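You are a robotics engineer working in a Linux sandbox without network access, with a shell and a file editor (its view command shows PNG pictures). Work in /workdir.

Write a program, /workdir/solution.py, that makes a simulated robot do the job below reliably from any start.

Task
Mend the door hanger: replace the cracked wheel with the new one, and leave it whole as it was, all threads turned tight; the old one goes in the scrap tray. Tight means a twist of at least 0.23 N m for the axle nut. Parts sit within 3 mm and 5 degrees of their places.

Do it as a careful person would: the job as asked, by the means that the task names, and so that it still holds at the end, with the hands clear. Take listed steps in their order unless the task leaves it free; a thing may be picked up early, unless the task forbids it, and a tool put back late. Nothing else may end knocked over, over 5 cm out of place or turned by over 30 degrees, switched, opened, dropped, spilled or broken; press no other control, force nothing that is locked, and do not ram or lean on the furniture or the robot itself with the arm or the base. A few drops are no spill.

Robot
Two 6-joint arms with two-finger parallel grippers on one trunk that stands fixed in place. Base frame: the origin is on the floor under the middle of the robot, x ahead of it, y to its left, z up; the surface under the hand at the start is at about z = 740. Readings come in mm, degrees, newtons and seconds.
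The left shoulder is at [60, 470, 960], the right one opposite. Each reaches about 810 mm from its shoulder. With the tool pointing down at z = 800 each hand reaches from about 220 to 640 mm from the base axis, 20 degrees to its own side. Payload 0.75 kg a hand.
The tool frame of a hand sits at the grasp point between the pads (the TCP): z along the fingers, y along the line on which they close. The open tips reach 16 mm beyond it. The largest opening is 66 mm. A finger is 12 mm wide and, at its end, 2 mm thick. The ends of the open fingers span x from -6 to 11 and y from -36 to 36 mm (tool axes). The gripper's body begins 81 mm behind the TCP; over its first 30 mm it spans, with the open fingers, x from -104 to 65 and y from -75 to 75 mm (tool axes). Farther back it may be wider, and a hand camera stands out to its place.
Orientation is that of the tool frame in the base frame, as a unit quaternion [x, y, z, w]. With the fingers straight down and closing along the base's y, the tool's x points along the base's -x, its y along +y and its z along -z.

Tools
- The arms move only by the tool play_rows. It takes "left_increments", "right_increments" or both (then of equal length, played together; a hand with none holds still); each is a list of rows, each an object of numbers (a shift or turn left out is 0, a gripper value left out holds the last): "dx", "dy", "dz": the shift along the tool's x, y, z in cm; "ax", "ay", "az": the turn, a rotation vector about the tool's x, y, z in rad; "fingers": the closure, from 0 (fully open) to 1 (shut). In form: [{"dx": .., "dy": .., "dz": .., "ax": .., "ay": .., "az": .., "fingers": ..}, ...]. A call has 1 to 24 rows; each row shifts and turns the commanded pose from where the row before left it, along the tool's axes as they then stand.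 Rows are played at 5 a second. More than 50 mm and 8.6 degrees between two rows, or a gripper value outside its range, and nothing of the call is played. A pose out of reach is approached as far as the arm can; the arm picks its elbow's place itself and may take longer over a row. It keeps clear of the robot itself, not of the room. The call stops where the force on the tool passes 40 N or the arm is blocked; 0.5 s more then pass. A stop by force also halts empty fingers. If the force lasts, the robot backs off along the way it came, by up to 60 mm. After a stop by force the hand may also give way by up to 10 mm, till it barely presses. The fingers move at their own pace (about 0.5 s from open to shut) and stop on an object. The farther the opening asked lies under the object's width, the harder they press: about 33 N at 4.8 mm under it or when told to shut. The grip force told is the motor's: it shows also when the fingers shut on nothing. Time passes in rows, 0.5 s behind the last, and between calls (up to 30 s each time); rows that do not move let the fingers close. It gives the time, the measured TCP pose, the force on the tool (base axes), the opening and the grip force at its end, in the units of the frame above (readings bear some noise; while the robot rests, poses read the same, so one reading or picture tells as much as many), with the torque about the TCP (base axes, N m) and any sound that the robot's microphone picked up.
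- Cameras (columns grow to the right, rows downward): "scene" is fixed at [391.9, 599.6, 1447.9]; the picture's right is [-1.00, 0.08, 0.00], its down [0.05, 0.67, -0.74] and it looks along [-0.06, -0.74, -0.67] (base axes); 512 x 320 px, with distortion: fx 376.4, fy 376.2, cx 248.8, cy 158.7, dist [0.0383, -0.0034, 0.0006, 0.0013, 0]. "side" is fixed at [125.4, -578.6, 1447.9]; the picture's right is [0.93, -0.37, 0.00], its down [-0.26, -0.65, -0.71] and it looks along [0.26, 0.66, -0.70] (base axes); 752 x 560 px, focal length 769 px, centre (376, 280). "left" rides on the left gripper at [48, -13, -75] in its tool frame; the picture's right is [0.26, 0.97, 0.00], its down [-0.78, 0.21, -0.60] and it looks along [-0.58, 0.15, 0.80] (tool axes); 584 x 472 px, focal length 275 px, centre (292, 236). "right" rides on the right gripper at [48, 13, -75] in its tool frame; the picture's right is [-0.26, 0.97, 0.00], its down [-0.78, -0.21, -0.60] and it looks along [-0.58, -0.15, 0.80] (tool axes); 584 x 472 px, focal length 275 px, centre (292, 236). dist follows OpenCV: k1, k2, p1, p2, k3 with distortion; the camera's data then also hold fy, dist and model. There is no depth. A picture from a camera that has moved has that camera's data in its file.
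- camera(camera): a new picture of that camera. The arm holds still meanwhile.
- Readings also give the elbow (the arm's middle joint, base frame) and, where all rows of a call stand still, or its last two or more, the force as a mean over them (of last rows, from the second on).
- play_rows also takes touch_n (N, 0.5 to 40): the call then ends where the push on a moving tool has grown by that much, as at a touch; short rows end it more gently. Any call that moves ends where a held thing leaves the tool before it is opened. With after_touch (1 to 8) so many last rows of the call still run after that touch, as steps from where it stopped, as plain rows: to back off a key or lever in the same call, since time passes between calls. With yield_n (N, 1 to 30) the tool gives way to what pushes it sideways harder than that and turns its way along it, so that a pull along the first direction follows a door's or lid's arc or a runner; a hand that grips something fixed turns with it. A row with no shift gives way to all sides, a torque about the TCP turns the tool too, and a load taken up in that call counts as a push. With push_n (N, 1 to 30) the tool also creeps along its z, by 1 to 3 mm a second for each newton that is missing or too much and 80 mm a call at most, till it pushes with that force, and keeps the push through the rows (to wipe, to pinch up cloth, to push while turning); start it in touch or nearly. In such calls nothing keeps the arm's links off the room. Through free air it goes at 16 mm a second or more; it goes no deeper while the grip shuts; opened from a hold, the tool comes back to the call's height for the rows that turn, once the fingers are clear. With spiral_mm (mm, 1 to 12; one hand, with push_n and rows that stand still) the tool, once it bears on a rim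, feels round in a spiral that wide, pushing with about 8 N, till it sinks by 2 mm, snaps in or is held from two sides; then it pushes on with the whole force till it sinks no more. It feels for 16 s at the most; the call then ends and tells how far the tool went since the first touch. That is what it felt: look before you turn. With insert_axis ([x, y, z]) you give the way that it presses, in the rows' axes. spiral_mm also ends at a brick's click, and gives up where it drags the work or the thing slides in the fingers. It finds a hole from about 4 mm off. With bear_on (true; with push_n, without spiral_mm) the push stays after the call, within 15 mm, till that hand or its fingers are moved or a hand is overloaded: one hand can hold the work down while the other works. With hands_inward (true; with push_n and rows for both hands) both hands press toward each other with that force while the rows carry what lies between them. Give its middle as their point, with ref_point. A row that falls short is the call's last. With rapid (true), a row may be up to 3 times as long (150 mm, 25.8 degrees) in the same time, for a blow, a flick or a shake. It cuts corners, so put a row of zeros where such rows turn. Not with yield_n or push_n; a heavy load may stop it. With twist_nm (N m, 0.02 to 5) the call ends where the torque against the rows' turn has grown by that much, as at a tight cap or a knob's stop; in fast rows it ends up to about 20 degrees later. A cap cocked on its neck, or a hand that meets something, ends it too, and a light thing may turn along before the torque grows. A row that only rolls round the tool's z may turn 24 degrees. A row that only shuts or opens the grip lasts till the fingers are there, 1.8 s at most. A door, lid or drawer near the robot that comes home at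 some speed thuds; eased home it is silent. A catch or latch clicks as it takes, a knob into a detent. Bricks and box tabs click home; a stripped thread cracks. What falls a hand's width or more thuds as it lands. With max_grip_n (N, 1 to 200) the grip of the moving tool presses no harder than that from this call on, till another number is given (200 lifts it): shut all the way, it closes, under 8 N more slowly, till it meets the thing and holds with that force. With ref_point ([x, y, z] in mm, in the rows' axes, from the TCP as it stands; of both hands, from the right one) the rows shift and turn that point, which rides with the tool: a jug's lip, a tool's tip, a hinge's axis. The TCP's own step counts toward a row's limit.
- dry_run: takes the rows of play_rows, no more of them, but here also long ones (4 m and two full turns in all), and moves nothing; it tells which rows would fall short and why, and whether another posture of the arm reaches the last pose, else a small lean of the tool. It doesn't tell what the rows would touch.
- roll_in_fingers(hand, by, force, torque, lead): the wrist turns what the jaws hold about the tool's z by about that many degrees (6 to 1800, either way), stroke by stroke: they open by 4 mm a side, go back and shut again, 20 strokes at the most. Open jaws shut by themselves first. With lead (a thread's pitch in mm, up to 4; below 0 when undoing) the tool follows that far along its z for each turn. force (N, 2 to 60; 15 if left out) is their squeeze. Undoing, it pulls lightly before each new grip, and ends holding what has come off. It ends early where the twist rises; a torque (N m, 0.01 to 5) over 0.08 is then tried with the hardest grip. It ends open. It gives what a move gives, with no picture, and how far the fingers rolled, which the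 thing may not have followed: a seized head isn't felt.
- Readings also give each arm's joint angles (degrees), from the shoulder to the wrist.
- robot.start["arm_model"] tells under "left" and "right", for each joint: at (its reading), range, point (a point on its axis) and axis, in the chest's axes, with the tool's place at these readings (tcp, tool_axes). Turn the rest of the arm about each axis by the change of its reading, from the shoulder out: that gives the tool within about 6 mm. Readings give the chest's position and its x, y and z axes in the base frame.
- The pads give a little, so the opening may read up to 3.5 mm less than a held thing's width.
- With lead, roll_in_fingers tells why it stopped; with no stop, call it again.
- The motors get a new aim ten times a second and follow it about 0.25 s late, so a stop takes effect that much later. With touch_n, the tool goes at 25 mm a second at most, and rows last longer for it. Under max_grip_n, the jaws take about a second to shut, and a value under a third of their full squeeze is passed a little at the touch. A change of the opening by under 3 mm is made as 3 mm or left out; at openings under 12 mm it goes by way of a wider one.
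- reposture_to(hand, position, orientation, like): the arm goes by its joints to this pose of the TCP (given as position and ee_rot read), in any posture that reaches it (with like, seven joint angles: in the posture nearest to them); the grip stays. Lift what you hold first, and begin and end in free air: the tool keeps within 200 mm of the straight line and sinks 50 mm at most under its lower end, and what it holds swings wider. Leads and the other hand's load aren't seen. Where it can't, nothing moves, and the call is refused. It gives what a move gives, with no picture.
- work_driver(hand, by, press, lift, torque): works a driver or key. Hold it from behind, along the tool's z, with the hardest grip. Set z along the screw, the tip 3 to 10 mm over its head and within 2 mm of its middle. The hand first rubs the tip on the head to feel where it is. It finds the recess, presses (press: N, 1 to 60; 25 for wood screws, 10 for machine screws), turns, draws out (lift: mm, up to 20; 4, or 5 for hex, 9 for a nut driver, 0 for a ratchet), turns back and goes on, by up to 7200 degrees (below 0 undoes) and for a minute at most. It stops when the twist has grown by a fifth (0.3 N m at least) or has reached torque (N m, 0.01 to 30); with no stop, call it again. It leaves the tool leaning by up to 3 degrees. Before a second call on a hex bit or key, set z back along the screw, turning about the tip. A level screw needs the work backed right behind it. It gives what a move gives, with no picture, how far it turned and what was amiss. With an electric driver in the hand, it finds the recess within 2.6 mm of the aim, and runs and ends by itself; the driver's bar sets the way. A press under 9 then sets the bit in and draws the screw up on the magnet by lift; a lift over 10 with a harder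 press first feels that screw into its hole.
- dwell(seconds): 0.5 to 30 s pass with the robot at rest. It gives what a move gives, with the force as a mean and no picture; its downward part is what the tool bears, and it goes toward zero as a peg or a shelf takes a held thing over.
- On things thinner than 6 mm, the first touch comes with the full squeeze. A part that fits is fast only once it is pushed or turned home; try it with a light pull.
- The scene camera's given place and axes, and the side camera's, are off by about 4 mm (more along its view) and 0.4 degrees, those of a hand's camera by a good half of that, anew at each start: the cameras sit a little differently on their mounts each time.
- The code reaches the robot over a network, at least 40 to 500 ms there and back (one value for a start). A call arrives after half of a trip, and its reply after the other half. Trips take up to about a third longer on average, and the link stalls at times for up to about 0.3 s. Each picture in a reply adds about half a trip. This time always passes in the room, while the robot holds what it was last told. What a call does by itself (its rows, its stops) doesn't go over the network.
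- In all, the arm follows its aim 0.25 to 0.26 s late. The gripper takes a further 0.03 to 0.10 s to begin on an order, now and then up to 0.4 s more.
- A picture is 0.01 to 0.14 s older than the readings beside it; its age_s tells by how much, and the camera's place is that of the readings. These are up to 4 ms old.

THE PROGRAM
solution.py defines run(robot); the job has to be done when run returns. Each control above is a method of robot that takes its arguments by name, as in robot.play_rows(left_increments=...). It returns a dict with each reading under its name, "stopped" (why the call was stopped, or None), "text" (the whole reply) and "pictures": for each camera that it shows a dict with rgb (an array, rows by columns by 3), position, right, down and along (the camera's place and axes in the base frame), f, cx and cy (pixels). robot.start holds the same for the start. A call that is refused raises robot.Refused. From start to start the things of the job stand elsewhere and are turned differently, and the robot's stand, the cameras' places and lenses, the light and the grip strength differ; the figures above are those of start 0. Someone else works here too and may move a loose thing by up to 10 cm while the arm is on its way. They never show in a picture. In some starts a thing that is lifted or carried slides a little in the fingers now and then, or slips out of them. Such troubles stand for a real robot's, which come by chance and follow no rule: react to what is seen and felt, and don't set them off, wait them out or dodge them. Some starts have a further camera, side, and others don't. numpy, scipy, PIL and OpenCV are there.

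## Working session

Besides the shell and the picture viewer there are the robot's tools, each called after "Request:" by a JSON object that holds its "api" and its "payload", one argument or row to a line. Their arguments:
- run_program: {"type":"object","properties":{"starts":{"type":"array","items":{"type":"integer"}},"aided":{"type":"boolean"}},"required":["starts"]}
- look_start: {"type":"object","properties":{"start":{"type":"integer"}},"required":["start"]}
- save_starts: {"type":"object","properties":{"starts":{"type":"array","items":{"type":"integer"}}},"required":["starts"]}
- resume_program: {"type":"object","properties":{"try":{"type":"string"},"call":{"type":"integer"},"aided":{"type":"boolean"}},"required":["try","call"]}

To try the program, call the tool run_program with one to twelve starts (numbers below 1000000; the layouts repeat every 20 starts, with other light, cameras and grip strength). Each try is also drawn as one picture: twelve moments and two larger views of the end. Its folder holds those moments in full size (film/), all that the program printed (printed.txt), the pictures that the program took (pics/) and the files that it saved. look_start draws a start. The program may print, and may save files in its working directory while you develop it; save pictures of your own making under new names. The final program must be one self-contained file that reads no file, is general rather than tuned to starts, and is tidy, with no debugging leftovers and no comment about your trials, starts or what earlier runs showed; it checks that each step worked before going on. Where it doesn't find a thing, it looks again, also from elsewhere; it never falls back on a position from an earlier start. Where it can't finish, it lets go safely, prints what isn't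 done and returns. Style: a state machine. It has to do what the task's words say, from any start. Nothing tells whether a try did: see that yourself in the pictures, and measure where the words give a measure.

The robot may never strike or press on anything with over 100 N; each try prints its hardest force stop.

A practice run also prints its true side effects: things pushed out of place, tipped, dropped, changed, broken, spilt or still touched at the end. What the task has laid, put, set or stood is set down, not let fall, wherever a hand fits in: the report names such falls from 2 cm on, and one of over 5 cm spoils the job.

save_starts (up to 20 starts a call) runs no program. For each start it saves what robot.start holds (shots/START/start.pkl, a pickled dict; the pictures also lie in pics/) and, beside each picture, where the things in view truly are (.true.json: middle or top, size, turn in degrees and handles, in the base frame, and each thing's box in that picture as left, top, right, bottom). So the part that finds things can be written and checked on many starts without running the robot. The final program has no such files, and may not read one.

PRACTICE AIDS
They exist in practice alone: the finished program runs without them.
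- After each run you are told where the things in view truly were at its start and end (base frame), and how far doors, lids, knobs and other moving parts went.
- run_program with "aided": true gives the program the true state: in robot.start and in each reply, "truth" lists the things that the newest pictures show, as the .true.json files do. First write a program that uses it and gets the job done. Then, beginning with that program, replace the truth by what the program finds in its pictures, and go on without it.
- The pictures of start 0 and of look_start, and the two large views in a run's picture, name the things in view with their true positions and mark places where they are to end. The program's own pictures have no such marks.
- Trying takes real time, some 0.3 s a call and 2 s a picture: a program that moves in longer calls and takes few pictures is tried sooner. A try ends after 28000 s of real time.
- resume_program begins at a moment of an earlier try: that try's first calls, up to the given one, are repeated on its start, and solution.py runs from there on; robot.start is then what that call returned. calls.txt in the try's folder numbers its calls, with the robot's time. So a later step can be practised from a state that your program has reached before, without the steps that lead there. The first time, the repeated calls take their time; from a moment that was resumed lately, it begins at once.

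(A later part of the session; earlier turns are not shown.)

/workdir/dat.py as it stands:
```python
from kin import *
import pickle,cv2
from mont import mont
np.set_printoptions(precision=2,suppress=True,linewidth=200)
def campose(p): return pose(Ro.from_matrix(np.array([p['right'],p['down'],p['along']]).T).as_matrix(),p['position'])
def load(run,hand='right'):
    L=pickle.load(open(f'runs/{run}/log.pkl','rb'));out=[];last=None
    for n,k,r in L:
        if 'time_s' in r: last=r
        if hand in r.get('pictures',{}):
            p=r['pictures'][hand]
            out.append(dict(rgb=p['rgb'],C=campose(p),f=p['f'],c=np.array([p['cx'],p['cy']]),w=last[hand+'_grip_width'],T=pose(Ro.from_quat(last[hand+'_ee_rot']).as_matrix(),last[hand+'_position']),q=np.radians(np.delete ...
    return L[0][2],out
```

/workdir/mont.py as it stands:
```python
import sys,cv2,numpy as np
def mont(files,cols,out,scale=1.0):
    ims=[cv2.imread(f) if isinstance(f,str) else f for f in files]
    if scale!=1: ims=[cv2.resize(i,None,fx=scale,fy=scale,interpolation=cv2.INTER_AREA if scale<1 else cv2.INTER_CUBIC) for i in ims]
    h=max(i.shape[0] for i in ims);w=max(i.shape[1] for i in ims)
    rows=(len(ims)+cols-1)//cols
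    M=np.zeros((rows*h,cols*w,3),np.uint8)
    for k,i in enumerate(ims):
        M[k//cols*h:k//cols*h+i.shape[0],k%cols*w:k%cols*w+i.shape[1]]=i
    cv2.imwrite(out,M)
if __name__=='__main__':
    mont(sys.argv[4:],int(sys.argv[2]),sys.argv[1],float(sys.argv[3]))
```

```bash
mkdir -p /workdir/src && cd /workdir && cat > src/a_geo.py <<'E'
import cv2
import numpy as np
from scipy.spatial.transform import Rotation

# ---------------------------------------------------------------- geometry


def rot(v):
    return Rotation.from_rotvec(v).as_matrix()


def rotvec(R):
    return Rotation.from_matrix(R).as_rotvec()


def rz(deg):
    return rot([0, 0, np.radians(deg)])


def pose(R=None, p=(0, 0, 0)):
    T = np.eye(4)
    if R is not None:
        T[:3, :3] = R
    T[:3, 3] = p
    return T


def shift(x=0.0, y=0.0, z=0.0):
    return pose(None, (x, y, z))


def inv(T):
    return pose(T[:3, :3].T, -T[:3, :3].T @ T[:3, 3])


def apply(T, P):
    return np.asarray(P, float) @ T[:3, :3].T + T[:3, 3]


def nudge(d):
    """The pose of a small motion: a shift in mm and a rotation vector."""
    return pose(rot(d[3:]), d[:3])


def motion(T):
    return np.r_[T[:3, 3], rotvec(T[:3, :3])]


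def adjoint(T):
    """Carries a small motion from the frame T into the frame that T is given in."""
    R = T[:3, :3]
    return np.block([[R, np.cross(T[:3, 3], R.T).T], [np.zeros((3, 3)), R]])


def spread(mm, deg):
    """Covariance of a pose from its standard deviations."""
    return np.diag(np.r_[np.broadcast_to(mm, 3), np.radians(np.broadcast_to(deg, 3))] ** 2)


def unit(v):
    return v / (np.linalg.norm(v, axis=-1, keepdims=True) + 1e-12)


def yaw_of(T):
    return np.degrees(np.arctan2(-T[0, 1], T[1, 1]))


def wrap(deg, period=360.0):
    return (deg + period / 2) % period - period / 2
E
cat > src/b_vis.py <<'E'


# ---------------------------------------------------------------- shapes

# Rough colours of each material: an upper face, a side face.
PAINTS = {
    'table': ((130, 142, 122), (130, 142, 122)),
    'wood': ((175, 125, 72), (110, 76, 42)),
    'dark': ((58, 56, 58), (30, 29, 30)),
    'steel': ((165, 165, 165), (70, 68, 66)),
    'brass': ((165, 130, 55), (90, 68, 28)),
    'yellow': ((150, 125, 48), (92, 75, 28)),
    'white': ((225, 225, 220), (135, 135, 130)),
    'red': ((155, 50, 45), (95, 30, 26)),
}
PAINT_INDEX = {name: 2 * i for i, name in enumerate(PAINTS)}
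TONE_AXES = np.array([[0.25, 2.0, 0.0], [0.3, -2.0, 1.2], [0.1, 0.0, -1.2]], np.float32)


def tone(rgb):
    """Log brightness and two log colour ratios; a colour cast only adds a constant to them."""
    return np.log(np.asarray(rgb, np.float32) + 14) @ TONE_AXES


TONES = tone(np.array(list(PAINTS.values())).reshape(-1, 3))


class Solid:
    """An upright cylinder (radius) or convex prism (corners, anticlockwise)."""

    def __init__(self, paint, z0, z1, radius=None, corners=None, at=(0, 0), rims='tbs'):
        self.paint, self.z0, self.z1, self.radius, self.rims = PAINT_INDEX[paint], z0, z1, radius, rims
        self.at = np.array(at, float)
        if radius is None:
            self.corners = np.array(corners, float) + self.at
            along = unit(np.roll(self.corners, -1, 0) - self.corners)
            self.normals = np.c_[along[:, 1], -along[:, 0]]
            self.offsets = (self.normals * self.corners).sum(1)

    def hit(self, eye, rays):
        """Distance along each ray (inf for a miss) and the paint that it meets."""
        dz = np.where(np.abs(rays[:, 2]) < 1e-9, 1e-9, rays[:, 2])
        za, zb = (self.z0 - eye[2]) / dz, (self.z1 - eye[2]) / dz
        flat = rays[:, :2]
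        if self.radius is None:
            rate = flat @ self.normals.T
            rate = np.where(np.abs(rate) < 1e-9, 1e-9, rate)
            t = (self.offsets - self.normals @ eye[:2]) / rate
            enter, leave = np.where(rate < 0, t, -np.inf).max(1), np.where(rate > 0, t, np.inf).min(1)
        else:
            o = eye[:2] - self.at
            a, b = (flat ** 2).sum(1) + 1e-12, flat @ o
            disc = b * b - a * (o @ o - self.radius ** 2)
            root = np.sqrt(np.maximum(disc, 0))
            enter, leave = np.where(disc > 0, (-b - root) / a, np.inf), (-b + root) / a
        cap = np.minimum(za, zb)
        t = np.maximum(enter, cap)
        met = (t <= np.minimum(leave, np.maximum(za, zb))) & (t > 0)
        return np.where(met, t, np.inf), self.paint + (enter > cap)

    def edges(self, eye, step):
        """Points and directions along the top rim, bottom rim and sides, as seen from the eye."""
        if self.radius is None:
            ends = np.roll(self.corners, -1, 0)
            counts = np.maximum(2, np.linalg.norm(ends - self.corners, axis=1) // step).astype(int)
            rim = np.vstack([a + np.outer((np.arange(n) + 0.8) / (n + 0.6), b - a)
                             for a, b, n in zip(self.corners, ends, counts)])
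            way = np.repeat(unit(ends - self.corners), counts, 0)
            posts = self.corners
        else:
            a = np.linspace(0, 2 * np.pi, max(10, int(2 * np.pi * self.radius / step)), endpoint=False)
            rim, way = self.at + self.radius * np.c_[np.cos(a), np.sin(a)], np.c_[-np.sin(a), np.cos(a)]
            o = eye[:2] - self.at
            half = np.arccos(min(1.0, self.radius / (np.hypot(*o) + 1e-9)))
            a = np.arctan2(o[1], o[0]) + np.array([half, -half])
            posts = self.at + self.radius * np.c_[np.cos(a), np.sin(a)]
        points, ways = [np.zeros((0, 3))], [np.zeros((0, 3))]
        for mark, z in (('t', self.z1), ('b', self.z0)):
            if mark in self.rims:
                points.append(np.c_[rim, np.full(len(rim), z)])
                ways.append(np.c_[way, np.zeros(len(rim))])
        if 's' in self.rims:
            for z in np.arange(self.z0 + step, self.z1 - step / 2, 2 * step):
                points.append(np.c_[posts, np.full(len(posts), z)])
                ways.append(np.tile([0.0, 0.0, 1.0], (len(posts), 1)))
        return np.vstack(points), np.vstack(ways)


def box(x0, x1, y0, y1):
    return [(x0, y0), (x1, y0), (x1, y1), (x0, y1)]


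# ---------------------------------------------------------------- seeing


def sample(image, px):
    """Bilinear lookup at pixel positions of any shape (..., 2)."""
    flat = px.reshape(-1, 2).astype(np.float32)
    rows = np.zeros((-(-len(flat) // 1024) * 1024 + 1024, 2), np.float32)
    rows[:len(flat)] = flat
    out = cv2.remap(image, rows.reshape(-1, 1024, 2), None, cv2.INTER_LINEAR, borderMode=cv2.BORDER_REPLICATE)
    return out.reshape((-1,) + image.shape[2:])[:len(flat)].reshape(px.shape[:-1] + image.shape[2:])


class Fit:
    """A shape's pose in the camera, the information that the picture gave on it, and how well it matched."""

    def __init__(self, T, info, share, count):
        self.T, self.info, self.share, self.count = T, info, share, count


class Shot:
    """One picture of a hand camera. A scene is a list of (solids, their pose in the camera)."""

    def __init__(self, picture):
        self.rgb = np.asarray(picture['rgb'])
        self.f = picture['f']
        self.centre = np.array([picture['cx'], picture['cy']]) - 0.5
        self.smooth = cv2.GaussianBlur(self.rgb.astype(np.float32), (0, 0), 0.7)
        self.tones = tone(self.smooth)
        self.clear = np.zeros(self.rgb.shape[:2], np.float32)
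        self.clear[3:-3, 3:-3] = 1

    def project(self, P):
        return self.centre + self.f * P[..., :2] / np.maximum(P[..., 2:], 1.0)

    def rays(self, px):
        return np.concatenate([(px - self.centre) / self.f, np.ones(px.shape[:-1] + (1,))], -1)

    def hide(self, P, margin):
        """Leaves the convex hull of these camera points out of all matching."""
        hull = cv2.convexHull(np.clip(self.project(P), -4000, 4000).round().astype(np.int32))
        cv2.fillConvexPoly(self.clear, hull, 0)
        cv2.polylines(self.clear, [hull], True, 0, 2 * margin)

    def cast(self, scene, px):
        rays = self.rays(px)
        depth, paint = np.full(len(px), np.inf), np.zeros(len(px), int)
        for solids, T in scene:
            eye, local = inv(T)[:3, 3], rays @ T[:3, :3]
            for solid in solids:
                t, p = solid.hit(eye, local)
                paint, depth = np.where(t < depth, p, paint), np.minimum(t, depth)
        return depth, paint

    def outline(self, solids, T, others, gap=4.0):
        """The edges that should show: points, their normals in the picture, the change of tone across them."""
        eye = inv(T)[:3, 3]
        step = gap * max(np.linalg.norm(eye - [0, 0, solids[0].z1]), 60) / self.f
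        points, ways = (np.vstack(x) for x in zip(*[s.edges(eye, step) for s in solids]))
        cam = apply(T, points)
        keep = (cam[:, 2] > 20) & (sample(self.clear, self.project(cam)) > 0.99)
        points, ways, cam = points[keep], ways[keep], cam[keep]
        px = self.project(cam)
        way = unit(self.project(apply(T, points + 0.05 * ways)) - px)
        normal = np.c_[way[:, 1], -way[:, 0]]
        probes = px + np.array([-2.0, -0.1, 0.1, 2.0])[:, None, None] * normal
        depth, paint = (x.reshape(4, -1) for x in self.cast([(solids, T)] + others, probes.reshape(-1, 2)))
        change = TONES[paint[2]] - TONES[paint[1]]
        wide = TONES[paint[3]] - TONES[paint[0]]
        size = np.linalg.norm(change, axis=1)
        keep = ((depth[1:3].min(0) > cam[:, 2] - 1.5) & (size > 0.2)
                & (np.linalg.norm(wide - change, axis=1) < 0.6 * size))
        return points[keep], normal[keep], change[keep]

    def edge_offsets(self, px, normal, change, reach):
        """How far along its normal each expected edge really lies, and whether one was found."""
        steps = np.arange(-reach - 1.5, reach + 1.6, 0.5)
        line = px[:, None] + steps[None, :, None] * normal[:, None]
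        level = np.einsum('nsc,nc->ns', sample(self.tones, line), change / (change ** 2).sum(1, keepdims=True))
        rise = level[:, 6:] - level[:, :-6]
        peak = np.ones_like(rise, bool)
        peak[:, 1:] &= rise[:, 1:] >= rise[:, :-1]
        peak[:, :-1] &= rise[:, :-1] >= rise[:, 1:]
        merit = np.where(peak, np.minimum(rise, 0.8) * np.exp(-0.7 * (steps[3:-3] / reach) ** 2), -1)
        best, rows = merit.argmax(1), np.arange(len(px))
        rough, found = steps[3:-3][best], rise[rows, best] > 0.18
        steps = np.arange(-2.5, 2.6, 0.25)
        colours = sample(self.smooth, px[:, None] + (rough[:, None] + steps)[..., None] * normal[:, None])
        level = np.einsum('nsc,nc->ns', colours, unit(colours[:, -3] - colours[:, 2]))
        rise = level[:, 6:] - level[:, :-6]
        weight = np.maximum(rise - 0.75 * rise.max(1, keepdims=True), 0) + 1e-9
        return rough + weight @ steps[3:-3] / weight.sum(1), found

    def jacobian(self, T, points, normal):
        """Movement of edge points along their normals for a small motion of the shape."""
        cam = apply(T, points)
        pull = np.c_[normal, -(normal * cam[:, :2]).sum(1) / cam[:, 2]] * (self.f / cam[:, 2:]) @ T[:3, :3]
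        return np.c_[pull, np.cross(points, pull)]

    def fit(self, solids, guess, cov, others=(), reaches=(6, 3, 2), begin=None):
        """Draws a shape onto its edges. The guess and its covariance (in the shape's frame) weigh in."""
        T, prior = guess if begin is None else begin, np.linalg.inv(cov)
        for reach in reaches:
            points, normal, change = self.outline(solids, T, list(others))
            if len(points) < 6:
                return Fit(guess, np.zeros((6, 6)), 0.0, 0)
            px = self.project(apply(T, points))
            offset, found = self.edge_offsets(px, normal, change, reach)
            goal = px + offset[:, None] * normal
            for scale in np.geomspace(0.7 * reach, max(0.5, 0.15 * reach), 5):
                miss = ((goal - self.project(apply(T, points))) * normal).sum(1)
                weight = found / (1 + (miss / scale) ** 2) ** 2 / (0.25 + 0.01 * len(points))
                J = self.jacobian(T, points, normal)
                info = J.T @ (J * weight[:, None])
                T = T @ nudge(np.linalg.solve(info + prior, J.T @ (weight * miss) - prior @ motion(inv(guess) @ T)))
        good = found & (np.abs(miss) < 1.0)
        self.dbg = (goal, good, points, normal, miss, found)
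        return Fit(T, info, good.mean(), int(good.sum()))

    def merits(self, outline, poses, gap):
        """How much of an outline's contrast is there at each of many poses near the one it was made for."""
        points, normal, change = outline
        px = self.project(np.einsum('kij,nj->kni', poses[:, :3, :3], points) + poses[:, None, :3, 3])
        seen = sample(self.tones, px + gap * normal) - sample(self.tones, px - gap * normal)
        size = np.linalg.norm(change, axis=1)
        along = (seen * change).sum(2) / size
        across = np.sqrt(np.maximum((seen ** 2).sum(2) - along ** 2, 0))
        clear = sample(self.clear, px)
        return (np.clip((along - 0.5 * across) / size, -0.2, 0.7) * clear + 0.2 * (1 - clear)).mean(1) / 0.7

    def search(self, solids, guess, cov, others=(), tries=1500):
        """A fit from a poor guess: poses are drawn from its covariance, in ever closer rounds."""
        random, root, T = np.random.default_rng(0), np.linalg.cholesky(cov), guess
        for width, gap in ((1.2, 4.0), (0.5, 2.5), (0.2, 1.5)):
            outline = self.outline(solids, T, list(others), gap=4.0)
            if len(outline[0]) < 6:
                break
            outline = tuple(x[::1 + len(x) // 160] for x in outline)
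            draws = width * random.standard_normal((tries, 6)) @ root.T
            draws[0] = 0
            poses = np.tile(np.eye(4), (tries, 1, 1))
            poses[:, :3, :3], poses[:, :3, 3] = rot(draws[:, 3:]), draws[:, :3]
            poses = T @ poses
            T = poses[self.merits(outline, poses, gap).argmax()]
        return self.fit(solids, guess, cov, others, (8, 5, 3, 2), T)
E
cat > t1.py <<'E'
exec(open('src/a_geo.py').read()+open('src/b_vis.py').read())
import pickle,time
from dat import load
from mont import mont
np.set_printoptions(precision=2,suppress=True,linewidth=200)
HEX=[9.815*np.array([np.cos(a),np.sin(a)]) for a in np.radians(np.arange(0,360,60))]
def hanger(g):
    return [Solid('wood',0,30,corners=box(-g['bx'],g['bx'],g['by0'],g['by1'])),Solid('dark',30,35,corners=box(-20,20,g['s0'],g['s1'])),
    Solid('dark',74,82,corners=box(-18,18,-82,18)),Solid('yellow',43,65,radius=28,rims='t'),Solid('brass',35,73,radius=13,rims=''),Solid('steel',35,74,radius=8,at=(0,-64),rims=''),
    Solid('steel',82,90,corners=HEX,rims='t'),Solid('steel',82,90,corners=HEX,at=(0,-64),rims='t')]+[Solid('steel',35,g['ph'],radius=g['pr'],at=(0,g[k]),rims='t') for k in ('p0','p1')]+[Solid('steel',30,30.5,radius=g['cr'],at=(s*g['cx'],g[k]),rims='t') for k in ('c0','c1') for s in (1,-1)]
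G=dict(bx=35,by0=-95,by1=200,s0=-85,s1=190,p0=70,p1=160,pr=5,ph=45,cr=4,cx=26,c0=-86,c1=191)
XN=pose(rot(np.radians([-25.66,-33.39,100.79])),[47.75,12.6,-75.0])
FH=[np.array([[8.4,0,16],[-1.3,0,16],[8.4,2.1,16],[-1.3,2.1,16],[16.2,18.5,-22],[16.2,3.8,-22],[-33,8.5,-70],[-33,40,-70],[16,40,-70],[16,8.5,-70]]),np.array([[x,y,z] for x,z in ((13,-15),(24,-28),(26,-45),(22,-65),(0,-65)) for y in (4,42)])]
def mask(sh,X,w,m=12):
    for sg in (1,-1):
        for H in FH: sh.hide(apply(inv(X),(H+[0,w/2,0])*[1,sg,1]),m)
def draw(sh,sc=1):
    im=cv2.resize((sh.rgb[:,:,::-1]*(0.6+0.4*sh.clear[...,None])+(1-sh.clear[...,None])*[60,0,0]).astype(np.uint8),None,fx=sc,fy=sc,interpolation=cv2.INTER_CUBIC)
    goal,good,P,n,miss,found=sh.dbg
    for u,g in zip(goal-miss[:,None]*n,good): cv2.circle(im,tuple(np.round(((u+.5)*sc-.5)*16).astype(int)),16,(0,255,0) if g else (0,0,255),-1,cv2.LINE_AA,4)
    return im
if __name__=='__main__':
  out={};ims=[]
  for run in ('008_start0','008_start3','008_start6'):
    st,V=load(run);A=[t for t in st['truth'] if t['name']=='cracked wheel'][0]['centre'];H=shift(A[0],A[1],740)
    for i,v in enumerate(V):
        if i<6: continue
        t=time.time()
        sh=Shot(dict(rgb=v['rgb'],f=v['f'],cx=292,cy=236));mask(sh,XN,v['w'])
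        g=inv(v['C'])@H;W=inv(H)@v['T']@shift(0,0,-100);Ad=adjoint(W)
        f=sh.search(hanger(G),g,Ad@spread(7,3)@Ad.T)
        C=H@inv(f.T);D=C@inv(v['C']);Tt=C@inv(XN)
        print(run,i,round(f.share,2),f.count,Tt[:3,3]-v['T'][:3,3],np.degrees(rotvec(D[:3,:3])),round(time.time()-t,2))
        out[run,i]=f.T
        if i in (7,27,33): ims.append(draw(sh))
  pickle.dump(out,open('fits.pkl','wb'));mont(ims,3,'v/a.png')
E
python3 t1.py
```

```text
008_start0 6 0.65 219 [-6.63 -1.34  1.32] [ 2.72  2.22 -8.37] 0.18
008_start0 7 0.62 204 [-3.1  -5.88  3.43] [ 2.82  1.36 -6.55] 0.22
008_start0 8 0.52 170 [-4.61  0.25  2.82] [ 2.37  3.92 -7.36] 0.17
008_start0 9 0.48 154 [-4.44  0.91 -7.09] [-1.13 -0.18 -5.43] 0.17
008_start0 10 0.53 143 [-10.95   1.73   3.25] [ 1.81 -0.49 -5.99] 0.16
008_start0 11 0.5 203 [-11.93  -1.38  -0.84] [ 2.04 -0.74 -6.57] 0.19
008_start0 12 0.69 179 [ 4.26  1.57 -3.39] [ 1.63  2.65 -7.36] 0.15
008_start0 13 0.4 192 [-5.28  1.75 -5.15] [ 0.04 -0.86 -7.29] 0.17
008_start0 14 0.63 199 [-3.74 -4.3   3.79] [ 4.02  2.83 -7.04] 0.16
008_start0 15 0.6 84 [2.08 1.26 2.27] [ 1.08  2.27 -4.79] 0.16
008_start0 16 0.54 165 [-9.79  1.06  1.99] [ 0.65 -0.78 -5.22] 0.17
008_start0 17 0.49 138 [-6.03  1.23  6.71] [ 0.42  0.96 -4.68] 0.17
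008_start0 18 0.32 210 [-3.74 -3.76 -4.69] [ 0.74 -1.9  -7.05] 0.19
008_start0 19 0.42 160 [-4.27 -1.09 -6.13] [ 1.66  0.15 -6.5 ] 0.19
008_start0 20 0.42 162 [-4.22 -0.29 -4.07] [ 2.46  0.58 -7.07] 0.16
008_start0 21 0.56 214 [ 5.65  3.28 -4.51] [ 0.05  3.24 -6.63] 0.18
008_start0 22 0.45 206 [-9.38 -0.21 -2.5 ] [ 0.29 -1.22 -5.78] 0.21
008_start0 23 0.43 178 [-10.65   1.26  -8.64] [ 0.02 -1.55 -5.68] 0.2
008_start0 24 0.54 150 [-3.92 -5.01  3.35] [ 1.76  0.97 -6.13] 0.17
008_start0 25 0.4 247 [-1.78 -1.96 -1.6 ] [ 0.97 -0.65 -7.64] 0.2
008_start0 26 0.49 191 [-6.05  3.48  5.39] [ 0.25 -0.43 -6.68] 0.19
008_start0 27 0.52 169 [-7.95 -4.56  2.36] [ 1.9  -2.35 -7.06] 0.17
008_start0 28 0.34 77 [  2.68 -22.78  -8.47] [-5.03  1.46 -7.73] 0.17
008_start0 29 0.64 179 [-7.96 -2.4   2.65] [ 1.7  -1.57 -6.95] 0.18
008_start0 30 0.38 120 [-5.27 -4.97  1.48] [ 1.52 -1.58 -5.93] 0.18
008_start0 31 0.6 187 [-6.11 -2.03  1.32] [ 1.41 -1.03 -7.31] 0.2
008_start0 32 0.79 191 [-3.19  1.71  6.34] [ 1.58  2.28 -6.86] 0.2
008_start0 33 0.49 242 [-8.41 -1.93  5.71] [ 0.95 -1.37 -6.47] 0.18
008_start0 34 0.48 146 [-5.1  -3.51  1.79] [ 0.68 -1.97 -5.57] 0.18
008_start0 35 0.38 187 [-5.04  0.18 -1.12] [ 0.45 -0.51 -7.37] 0.2
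008_start3 6 0.42 150 [-0.81 -5.64  1.72] [-1.58  2.5   5.72] 0.18
008_start3 7 0.41 128 [ 0.43 -1.72 -4.11] [-2.84 -1.01  5.67] 0.2
008_start3 8 0.53 180 [-4.79 -2.98 -3.87] [-1.24  0.07  5.88] 0.17
008_start3 9 0.63 141 [ 2.19  2.5  -3.96] [-2.66 -0.35  5.11] 0.14
008_start3 10 0.45 208 [-4.2  -1.48 -5.26] [-1.98  0.13  5.68] 0.2
008_start3 11 0.59 244 [-0.41 -5.04  0.34] [-1.39  0.24  5.23] 0.2
008_start3 12 0.55 104 [ 3.15 -0.36  2.95] [1.6  1.71 7.5 ] 0.15
008_start3 13 0.39 228 [-0.52 -5.6  -5.49] [-3.14  1.61  4.48] 0.21
008_start3 14 0.38 150 [-1.64  0.49 -5.04] [-2.57  1.45  4.9 ] 0.18
008_start3 15 0.59 153 [-2.88 -2.56 -4.07] [-0.82 -1.28  5.58] 0.17
008_start3 16 0.39 155 [ 2.04  0.96 -3.72] [ 0.72 -1.23  5.91] 0.18
008_start3 17 0.67 289 [-1.92 -5.2   2.26] [-1.59  3.63  4.95] 0.21
008_start3 18 0.6 167 [-0.69 -5.11  3.55] [-0.12  1.79  6.18] 0.2
008_start3 19 0.43 209 [ 0.94 -7.18 -6.46] [-3.21  1.42  4.46] 0.18
008_start3 20 0.42 164 [-4.56  0.18 -5.32] [-0.43  0.1   6.14] 0.18
008_start3 21 0.54 171 [-2.55 -4.15  3.38] [-1.34  0.91  5.5 ] 0.18
008_start3 22 0.42 148 [ 0.54 -0.46 -5.44] [-2.25 -0.14  5.24] 0.18
008_start3 23 0.4 179 [ 1.17  0.42 -6.05] [-2.12 -1.35  5.23] 0.21
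008_start3 24 0.35 197 [-0.98  0.3  -2.64] [-3.27 -1.85  5.13] 0.2
008_start3 25 0.57 195 [-1.51 -3.44  2.2 ] [-1.23  0.54  5.78] 0.2
008_start3 26 0.4 193 [ 4.17 -1.14 -4.93] [-2.77  1.72  5.87] 0.18
008_start3 27 0.48 144 [ 1.63 -1.63 -1.37] [-0.07 -0.8   5.87] 0.19
008_start3 28 0.55 182 [-1.83 -3.59  0.69] [ 0.81 -2.44  5.87] 0.18
008_start3 29 0.41 148 [-0.69 -3.47  1.77] [-0.66  2.64  5.55] 0.17
008_start3 30 0.58 233 [ 5.56 -7.09 -5.13] [1.32 1.24 6.19] 0.18
008_start3 31 0.51 237 [ 8.39 -7.33 -6.03] [-1.01  3.04  5.64] 0.2
008_start3 32 0.51 220 [-3.55 -2.99  1.82] [ 0.14 -1.67  6.19] 0.18
008_start3 33 0.53 175 [ 7.13 -8.01 -6.35] [-0.85  3.68  5.52] 0.15
008_start3 34 0.47 220 [ 1.59 -4.71  2.9 ] [0.99 1.56 5.87] 0.21
008_start3 35 0.7 212 [-1.47 -3.49  3.67] [0.32 1.45 6.26] 0.19
008_start6 6 0.6 197 [-0.36  6.48  1.25] [ 1.62 -1.68  0.41] 0.17
008_start6 7 0.41 138 [ 4.68  6.44 -6.88] [ 0.99 -1.59 -0.77] 0.16
008_start6 8 0.61 156 [-13.87   2.95  -3.49] [ 1.23 -5.13 -0.03] 0.16
008_start6 9 0.39 170 [-4.91  3.87 -9.71] [ 0.94 -3.36 -0.43] 0.19
008_start6 10 0.68 163 [ 6.26  9.38 -3.97] [-0.54 -2.11 -0.59] 0.15
008_start6 11 0.43 215 [-2.46  6.66 -8.91] [ 1.1  -3.68  0.43] 0.19
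008_start6 12 0.61 223 [-3.61  0.72  1.86] [ 1.65 -1.82 -0.23] 0.17
008_start6 13 0.63 89 [ 8.69  2.97 -2.98] [ 0.57  0.7  -0.28] 0.17
008_start6 14 0.51 315 [-1.84  6.84 -0.41] [ 1.78 -1.29  0.63] 0.2
008_start6 15 0.49 198 [-1.42  5.5   0.72] [ 1.94 -1.01  0.12] 0.19
008_start6 16 0.67 188 [11.12  5.38 -7.25] [ 0.68 -0.26 -0.68] 0.16
008_start6 17 0.59 227 [  6.06   3.18 -14.76] [-0.5  -1.14 -1.38] 0.19
008_start6 18 0.66 235 [-2.14  4.37  0.06] [ 1.68 -1.67  0.55] 0.16
008_start6 19 0.47 235 [-4.94  4.55 -2.36] [ 1.57 -4.45  0.43] 0.18
008_start6 20 0.43 241 [  7.94   5.91 -11.67] [ 0.95 -1.03  0.08] 0.18
008_start6 21 0.38 155 [-1.39  4.32 -7.51] [ 1.08 -2.9   0.2 ] 0.19
008_start6 22 0.67 113 [1.38 4.43 4.1 ] [ 0.9  -2.01 -0.37] 0.13
008_start6 23 0.61 180 [-1.8   2.63  2.79] [ 1.9  -1.13 -0.07] 0.17
008_start6 24 0.6 219 [-5.02  2.73  0.18] [ 1.22 -2.09 -0.55] 0.19
008_start6 25 0.37 196 [-1.68  0.65 -4.3 ] [ 0.9  -3.56  0.12] 0.17
008_start6 26 0.62 204 [-5.05  2.66  1.32] [ 1.2  -2.1  -0.29] 0.17
008_start6 27 0.48 236 [  4.68   0.84 -11.04] [-0.3  -0.83 -0.58] 0.16
008_start6 28 0.43 126 [  4.91 -19.12  -5.03] [-4.73 -1.86 -0.9 ] 0.18
008_start6 29 0.63 220 [ 7.21  2.81 -8.16] [ 0.48 -1.42 -0.9 ] 0.18
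008_start6 30 0.71 223 [-3.34  1.56 -0.56] [ 1.29 -1.76 -0.73] 0.18
008_start6 31 0.69 296 [-0.06  4.05 -0.77] [ 1.58 -2.11 -0.09] 0.21
008_start6 32 0.53 224 [  3.45  -1.54 -11.02] [-0.36 -1.44 -0.88] 0.2
008_start6 33 0.38 191 [-2.63  0.9  -4.36] [ 1.15 -3.52  0.6 ] 0.17
008_start6 34 0.6 238 [-4.33  2.23 -0.99] [ 0.86 -2.34 -0.52] 0.18
008_start6 35 0.4 185 [-4.88  1.53 -4.46] [ 0.94 -4.99 -0.58] 0.21
```

View /workdir/v/a.png

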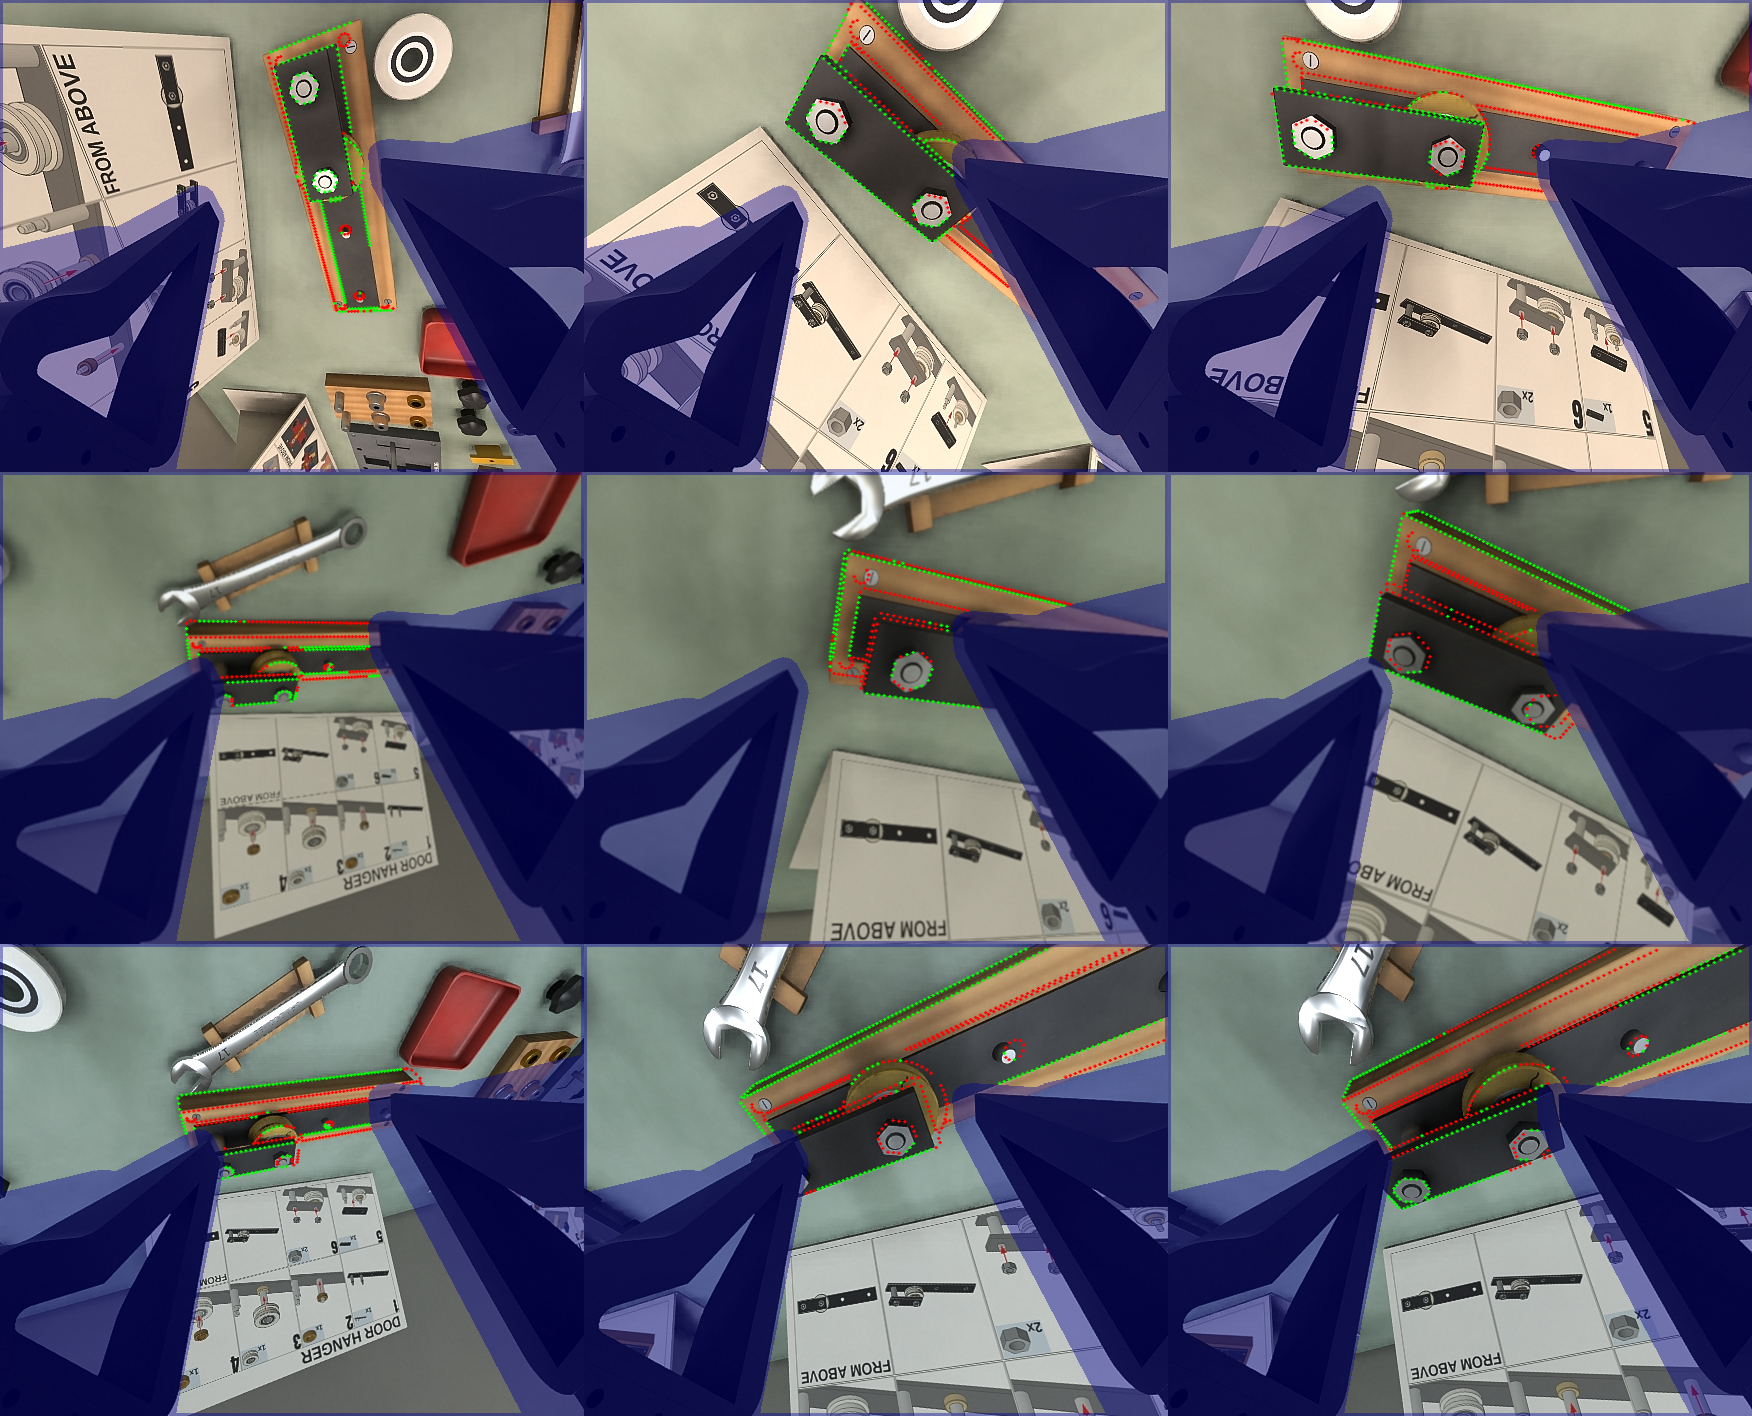

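```bash
cd /workdir && cat > t2.py <<'E'
from t1 import *
from scipy.spatial import cKDTree
def hexa(a,r): return [r*np.array([np.cos(b),np.sin(b)]) for b in np.radians(a+np.arange(0,360,60))]
def hanger(g):
    return [Solid('wood',g['z0'],g['bh'],corners=box(g['bx0'],g['bx1'],g['by0'],g['by1'])),Solid('dark',g['bh'],g['sh'],corners=box(g['sx0'],g['sx1'],g['s0'],g['s1'])),
    Solid('dark',g['pz0'],g['pz1'],corners=box(g['px0'],g['px1'],g['py0'],g['py1'])),Solid('yellow',43,g['wz'],radius=g['wr'],at=(g['wx'],g['wy']),rims='t'),Solid('brass',35,73,radius=13,rims=''),Solid('steel',35,74,radius=8,at=(0,-64),rims=''),
    Solid('steel',82,g['nz'],corners=hexa(g['a1'],g['nr']),rims='t'),Solid('steel',82,g['nz'],corners=hexa(g['a2'],g['nr']),at=(0,g['ny']),rims='t')]+[Solid('steel',35,g['ph'],radius=g['pr'],at=(0,g[k]),rims='t') for k in ('p0','p1')]+[Solid('steel',29,g['ch'],radius=g['cr'],at=(s*g['cx'],g[k]),rims='t') for k in ('c0','c1') for s in (1,-1)]
G=dict(z0=0,bh=30,sh=35,bx0=-40,bx1=40,by0=-95,by1=200,sx0=-20,sx1=20,s0=-85,s1=190,p0=70,p1=160,pr=5,ph=45,cr=4.5,cx=30,c0=-85,c1=190,ch=30.5,pz0=74,pz1=82,px0=-18,px1=18,py0=-82,py1=18,wz=65,wr=28,wx=0,wy=0,nz=90,a1=30,a2=30,nr=9.8,ny=-64)
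SG={k:3. for k in G};SG.update(z0=.001,s0=.02,s1=.02,pz1=.03,nz=.03,ny=.03)
if __name__=='__main__':
  G0=dict(G);K=list(G);S=[]
  for run in ('008_start0','008_start3','008_start6'):
    st,V=load(run);A=[t for t in st['truth'] if t['name']=='cracked wheel'][0]['centre'];H=shift(A[0],A[1],740)
    for i,v in enumerate(V):
        if i<6: continue
        sh=Shot(dict(rgb=v['rgb'],f=v['f'],cx=292,cy=236));mask(sh,XN,v['w'])
        g=inv(v['C'])@H;W=inv(H)@v['T']@shift(0,0,-50);Ad=adjoint(W);cov=Ad@spread(5,[2,2,5])@Ad.T
        S.append([run,i,sh,g,cov,sh.search(hanger(G),g,cov).T])
  for it,reach in enumerate((6,4,3,2,2)):
    N=np.diag([1/SG[k]**2 for k in K]);b=N@np.array([G0[k]-G[k] for k in K]);sh_=[]
    M=hanger(G);Ms=[hanger({**G,k:G[k]+1e-6}) for k in K]
    for s in S:
        run,i,sh,g,cov,T=s;f=sh.fit(M,g,cov*9,reaches=(6,reach),begin=T);T=s[5]=f.T;sh_.append(f.share)
        P,n,ch=sh.outline(M,T,[]);px=sh.project(apply(T,P));off,found=sh.edge_offsets(px,n,ch,reach)
        eye=inv(T)[:3,3];step=4*max(np.linalg.norm(eye-[0,0,M[0].z1]),60)/sh.f
        allp=lambda M:np.vstack([x.edges(eye,step)[0] for x in M])
        A0=allp(M);idx=cKDTree(A0).query(P)[1]
        Jg=np.array([((sh.project(apply(T,allp(m)[idx]))-px)*n).sum(1)/1e-6 for m in Ms]).T
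        if np.abs(Jg).max()>100: continue
        Jp=sh.jacobian(T,P,n);w=found/(1+(off/(.3*reach))**2)**2
        Hpp=Jp.T@(Jp*w[:,None])+np.linalg.inv(cov*9);Hpg=Jp.T@(Jg*w[:,None])
        N+=Jg.T@(Jg*w[:,None])-Hpg.T@np.linalg.solve(Hpp,Hpg);b+=Jg.T@(w*off)-Hpg.T@np.linalg.solve(Hpp,Jp.T@(w*off))
    d=np.linalg.solve(N,b);G={k:G[k]+x for k,x in zip(K,d)}
    print(np.mean(sh_),np.min(sh_),{k:round(float(x),2) for k,x in G.items()})
  mont([draw(s[2]) for s in S if s[1] in (7,27,33)],3,'v/a.png')
E
time python3 t2.py
```

```text
0.868704740775091 0.7121212121212122 {'z0': 0.0, 'bh': 29.14, 'sh': 34.48, 'bx0': -39.84, 'bx1': 39.51, 'by0': -94.8, 'by1': 199.26, 'sx0': -19.84, 'sx1': 19.96, 's0': -85.0, 's1': 190.01, 'p0': 70.43, 'p1': 159.84, 'pr': 4.8, 'ph': 44.92, 'cr': 3.2, 'cx': 30.04, 'c0': -81.99, 'c1': 186.19, 'ch': 29.74, 'pz0': 74.03, 'pz1': 81.97, 'px0': -17.69, 'px1': 17.6, 'py0': -81.77, 'py1': 17.8, 'wz': 64.08, 'wr': 27.98, 'wx': -0.1, 'wy': -0.01, 'nz': 90.0, 'a1': 29.9, 'a2': 29.98, 'nr': 10.03, 'ny': -63.99}
0.9075233291233985 0.7777777777777778 {'z0': 0.0, 'bh': 29.02, 'sh': 34.39, 'bx0': -39.8, 'bx1': 39.47, 'by0': -94.78, 'by1': 199.42, 'sx0': -19.8, 'sx1': 19.97, 's0': -85.0, 's1': 190.01, 'p0': 70.31, 'p1': 159.74, 'pr': 4.77, 'ph': 45.45, 'cr': 3.61, 'cx': 30.06, 'c0': -80.52, 'c1': 185.6, 'ch': 29.86, 'pz0': 74.28, 'pz1': 81.96, 'px0': -17.69, 'px1': 17.53, 'py0': -81.75, 'py1': 17.74, 'wz': 64.11, 'wr': 27.96, 'wx': -0.14, 'wy': -0.07, 'nz': 90.01, 'a1': 29.94, 'a2': 30.06, 'nr': 10.03, 'ny': -64.01}
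0.9204492547984486 0.8181818181818182 {'z0': 0.0, 'bh': 28.98, 'sh': 34.35, 'bx0': -39.78, 'bx1': 39.47, 'by0': -94.77, 'by1': 199.43, 'sx0': -19.77, 'sx1': 19.98, 's0': -85.0, 's1': 190.0, 'p0': 70.21, 'p1': 159.84, 'pr': 4.76, 'ph': 45.7, 'cr': 3.89, 'cx': 30.0, 'c0': -80.17, 'c1': 185.22, 'ch': 29.89, 'pz0': 74.39, 'pz1': 81.96, 'px0': -17.69, 'px1': 17.5, 'py0': -81.74, 'py1': 17.69, 'wz': 64.13, 'wr': 27.95, 'wx': -0.15, 'wy': -0.11, 'nz': 90.01, 'a1': 29.96, 'a2': 30.19, 'nr': 10.02, 'ny': -64.01}
0.9241812747688013 0.8384401114206128 {'z0': 0.0, 'bh': 28.93, 'sh': 34.33, 'bx0': -39.76, 'bx1': 39.46, 'by0': -94.78, 'by1': 199.48, 'sx0': -19.76, 'sx1': 19.98, 's0': -85.0, 's1': 190.0, 'p0': 70.17, 'p1': 159.9, 'pr': 4.76, 'ph': 45.8, 'cr': 3.92, 'cx': 30.0, 'c0': -80.12, 'c1': 185.1, 'ch': 29.97, 'pz0': 74.44, 'pz1': 81.97, 'px0': -17.7, 'px1': 17.47, 'py0': -81.73, 'py1': 17.66, 'wz': 64.17, 'wr': 27.95, 'wx': -0.16, 'wy': -0.15, 'nz': 90.0, 'a1': 29.97, 'a2': 30.3, 'nr': 10.02, 'ny': -64.01}
0.9246465575110858 0.8375634517766497 {'z0': 0.0, 'bh': 28.91, 'sh': 34.32, 'bx0': -39.76, 'bx1': 39.46, 'by0': -94.78, 'by1': 199.49, 'sx0': -19.76, 'sx1': 19.98, 's0': -85.0, 's1': 190.0, 'p0': 70.19, 'p1': 160.06, 'pr': 4.74, 'ph': 45.89, 'cr': 3.92, 'cx': 29.99, 'c0': -80.11, 'c1': 185.01, 'ch': 30.02, 'pz0': 74.46, 'pz1': 81.97, 'px0': -17.7, 'px1': 17.45, 'py0': -81.72, 'py1': 17.64, 'wz': 64.19, 'wr': 27.95, 'wx': -0.17, 'wy': -0.17, 'nz': 90.0, 'a1': 30.03, 'a2': 30.46, 'nr': 10.02, 'ny': -64.01}
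real	0m44.286s
user	0m53.433s
sys	0m1.995s
```

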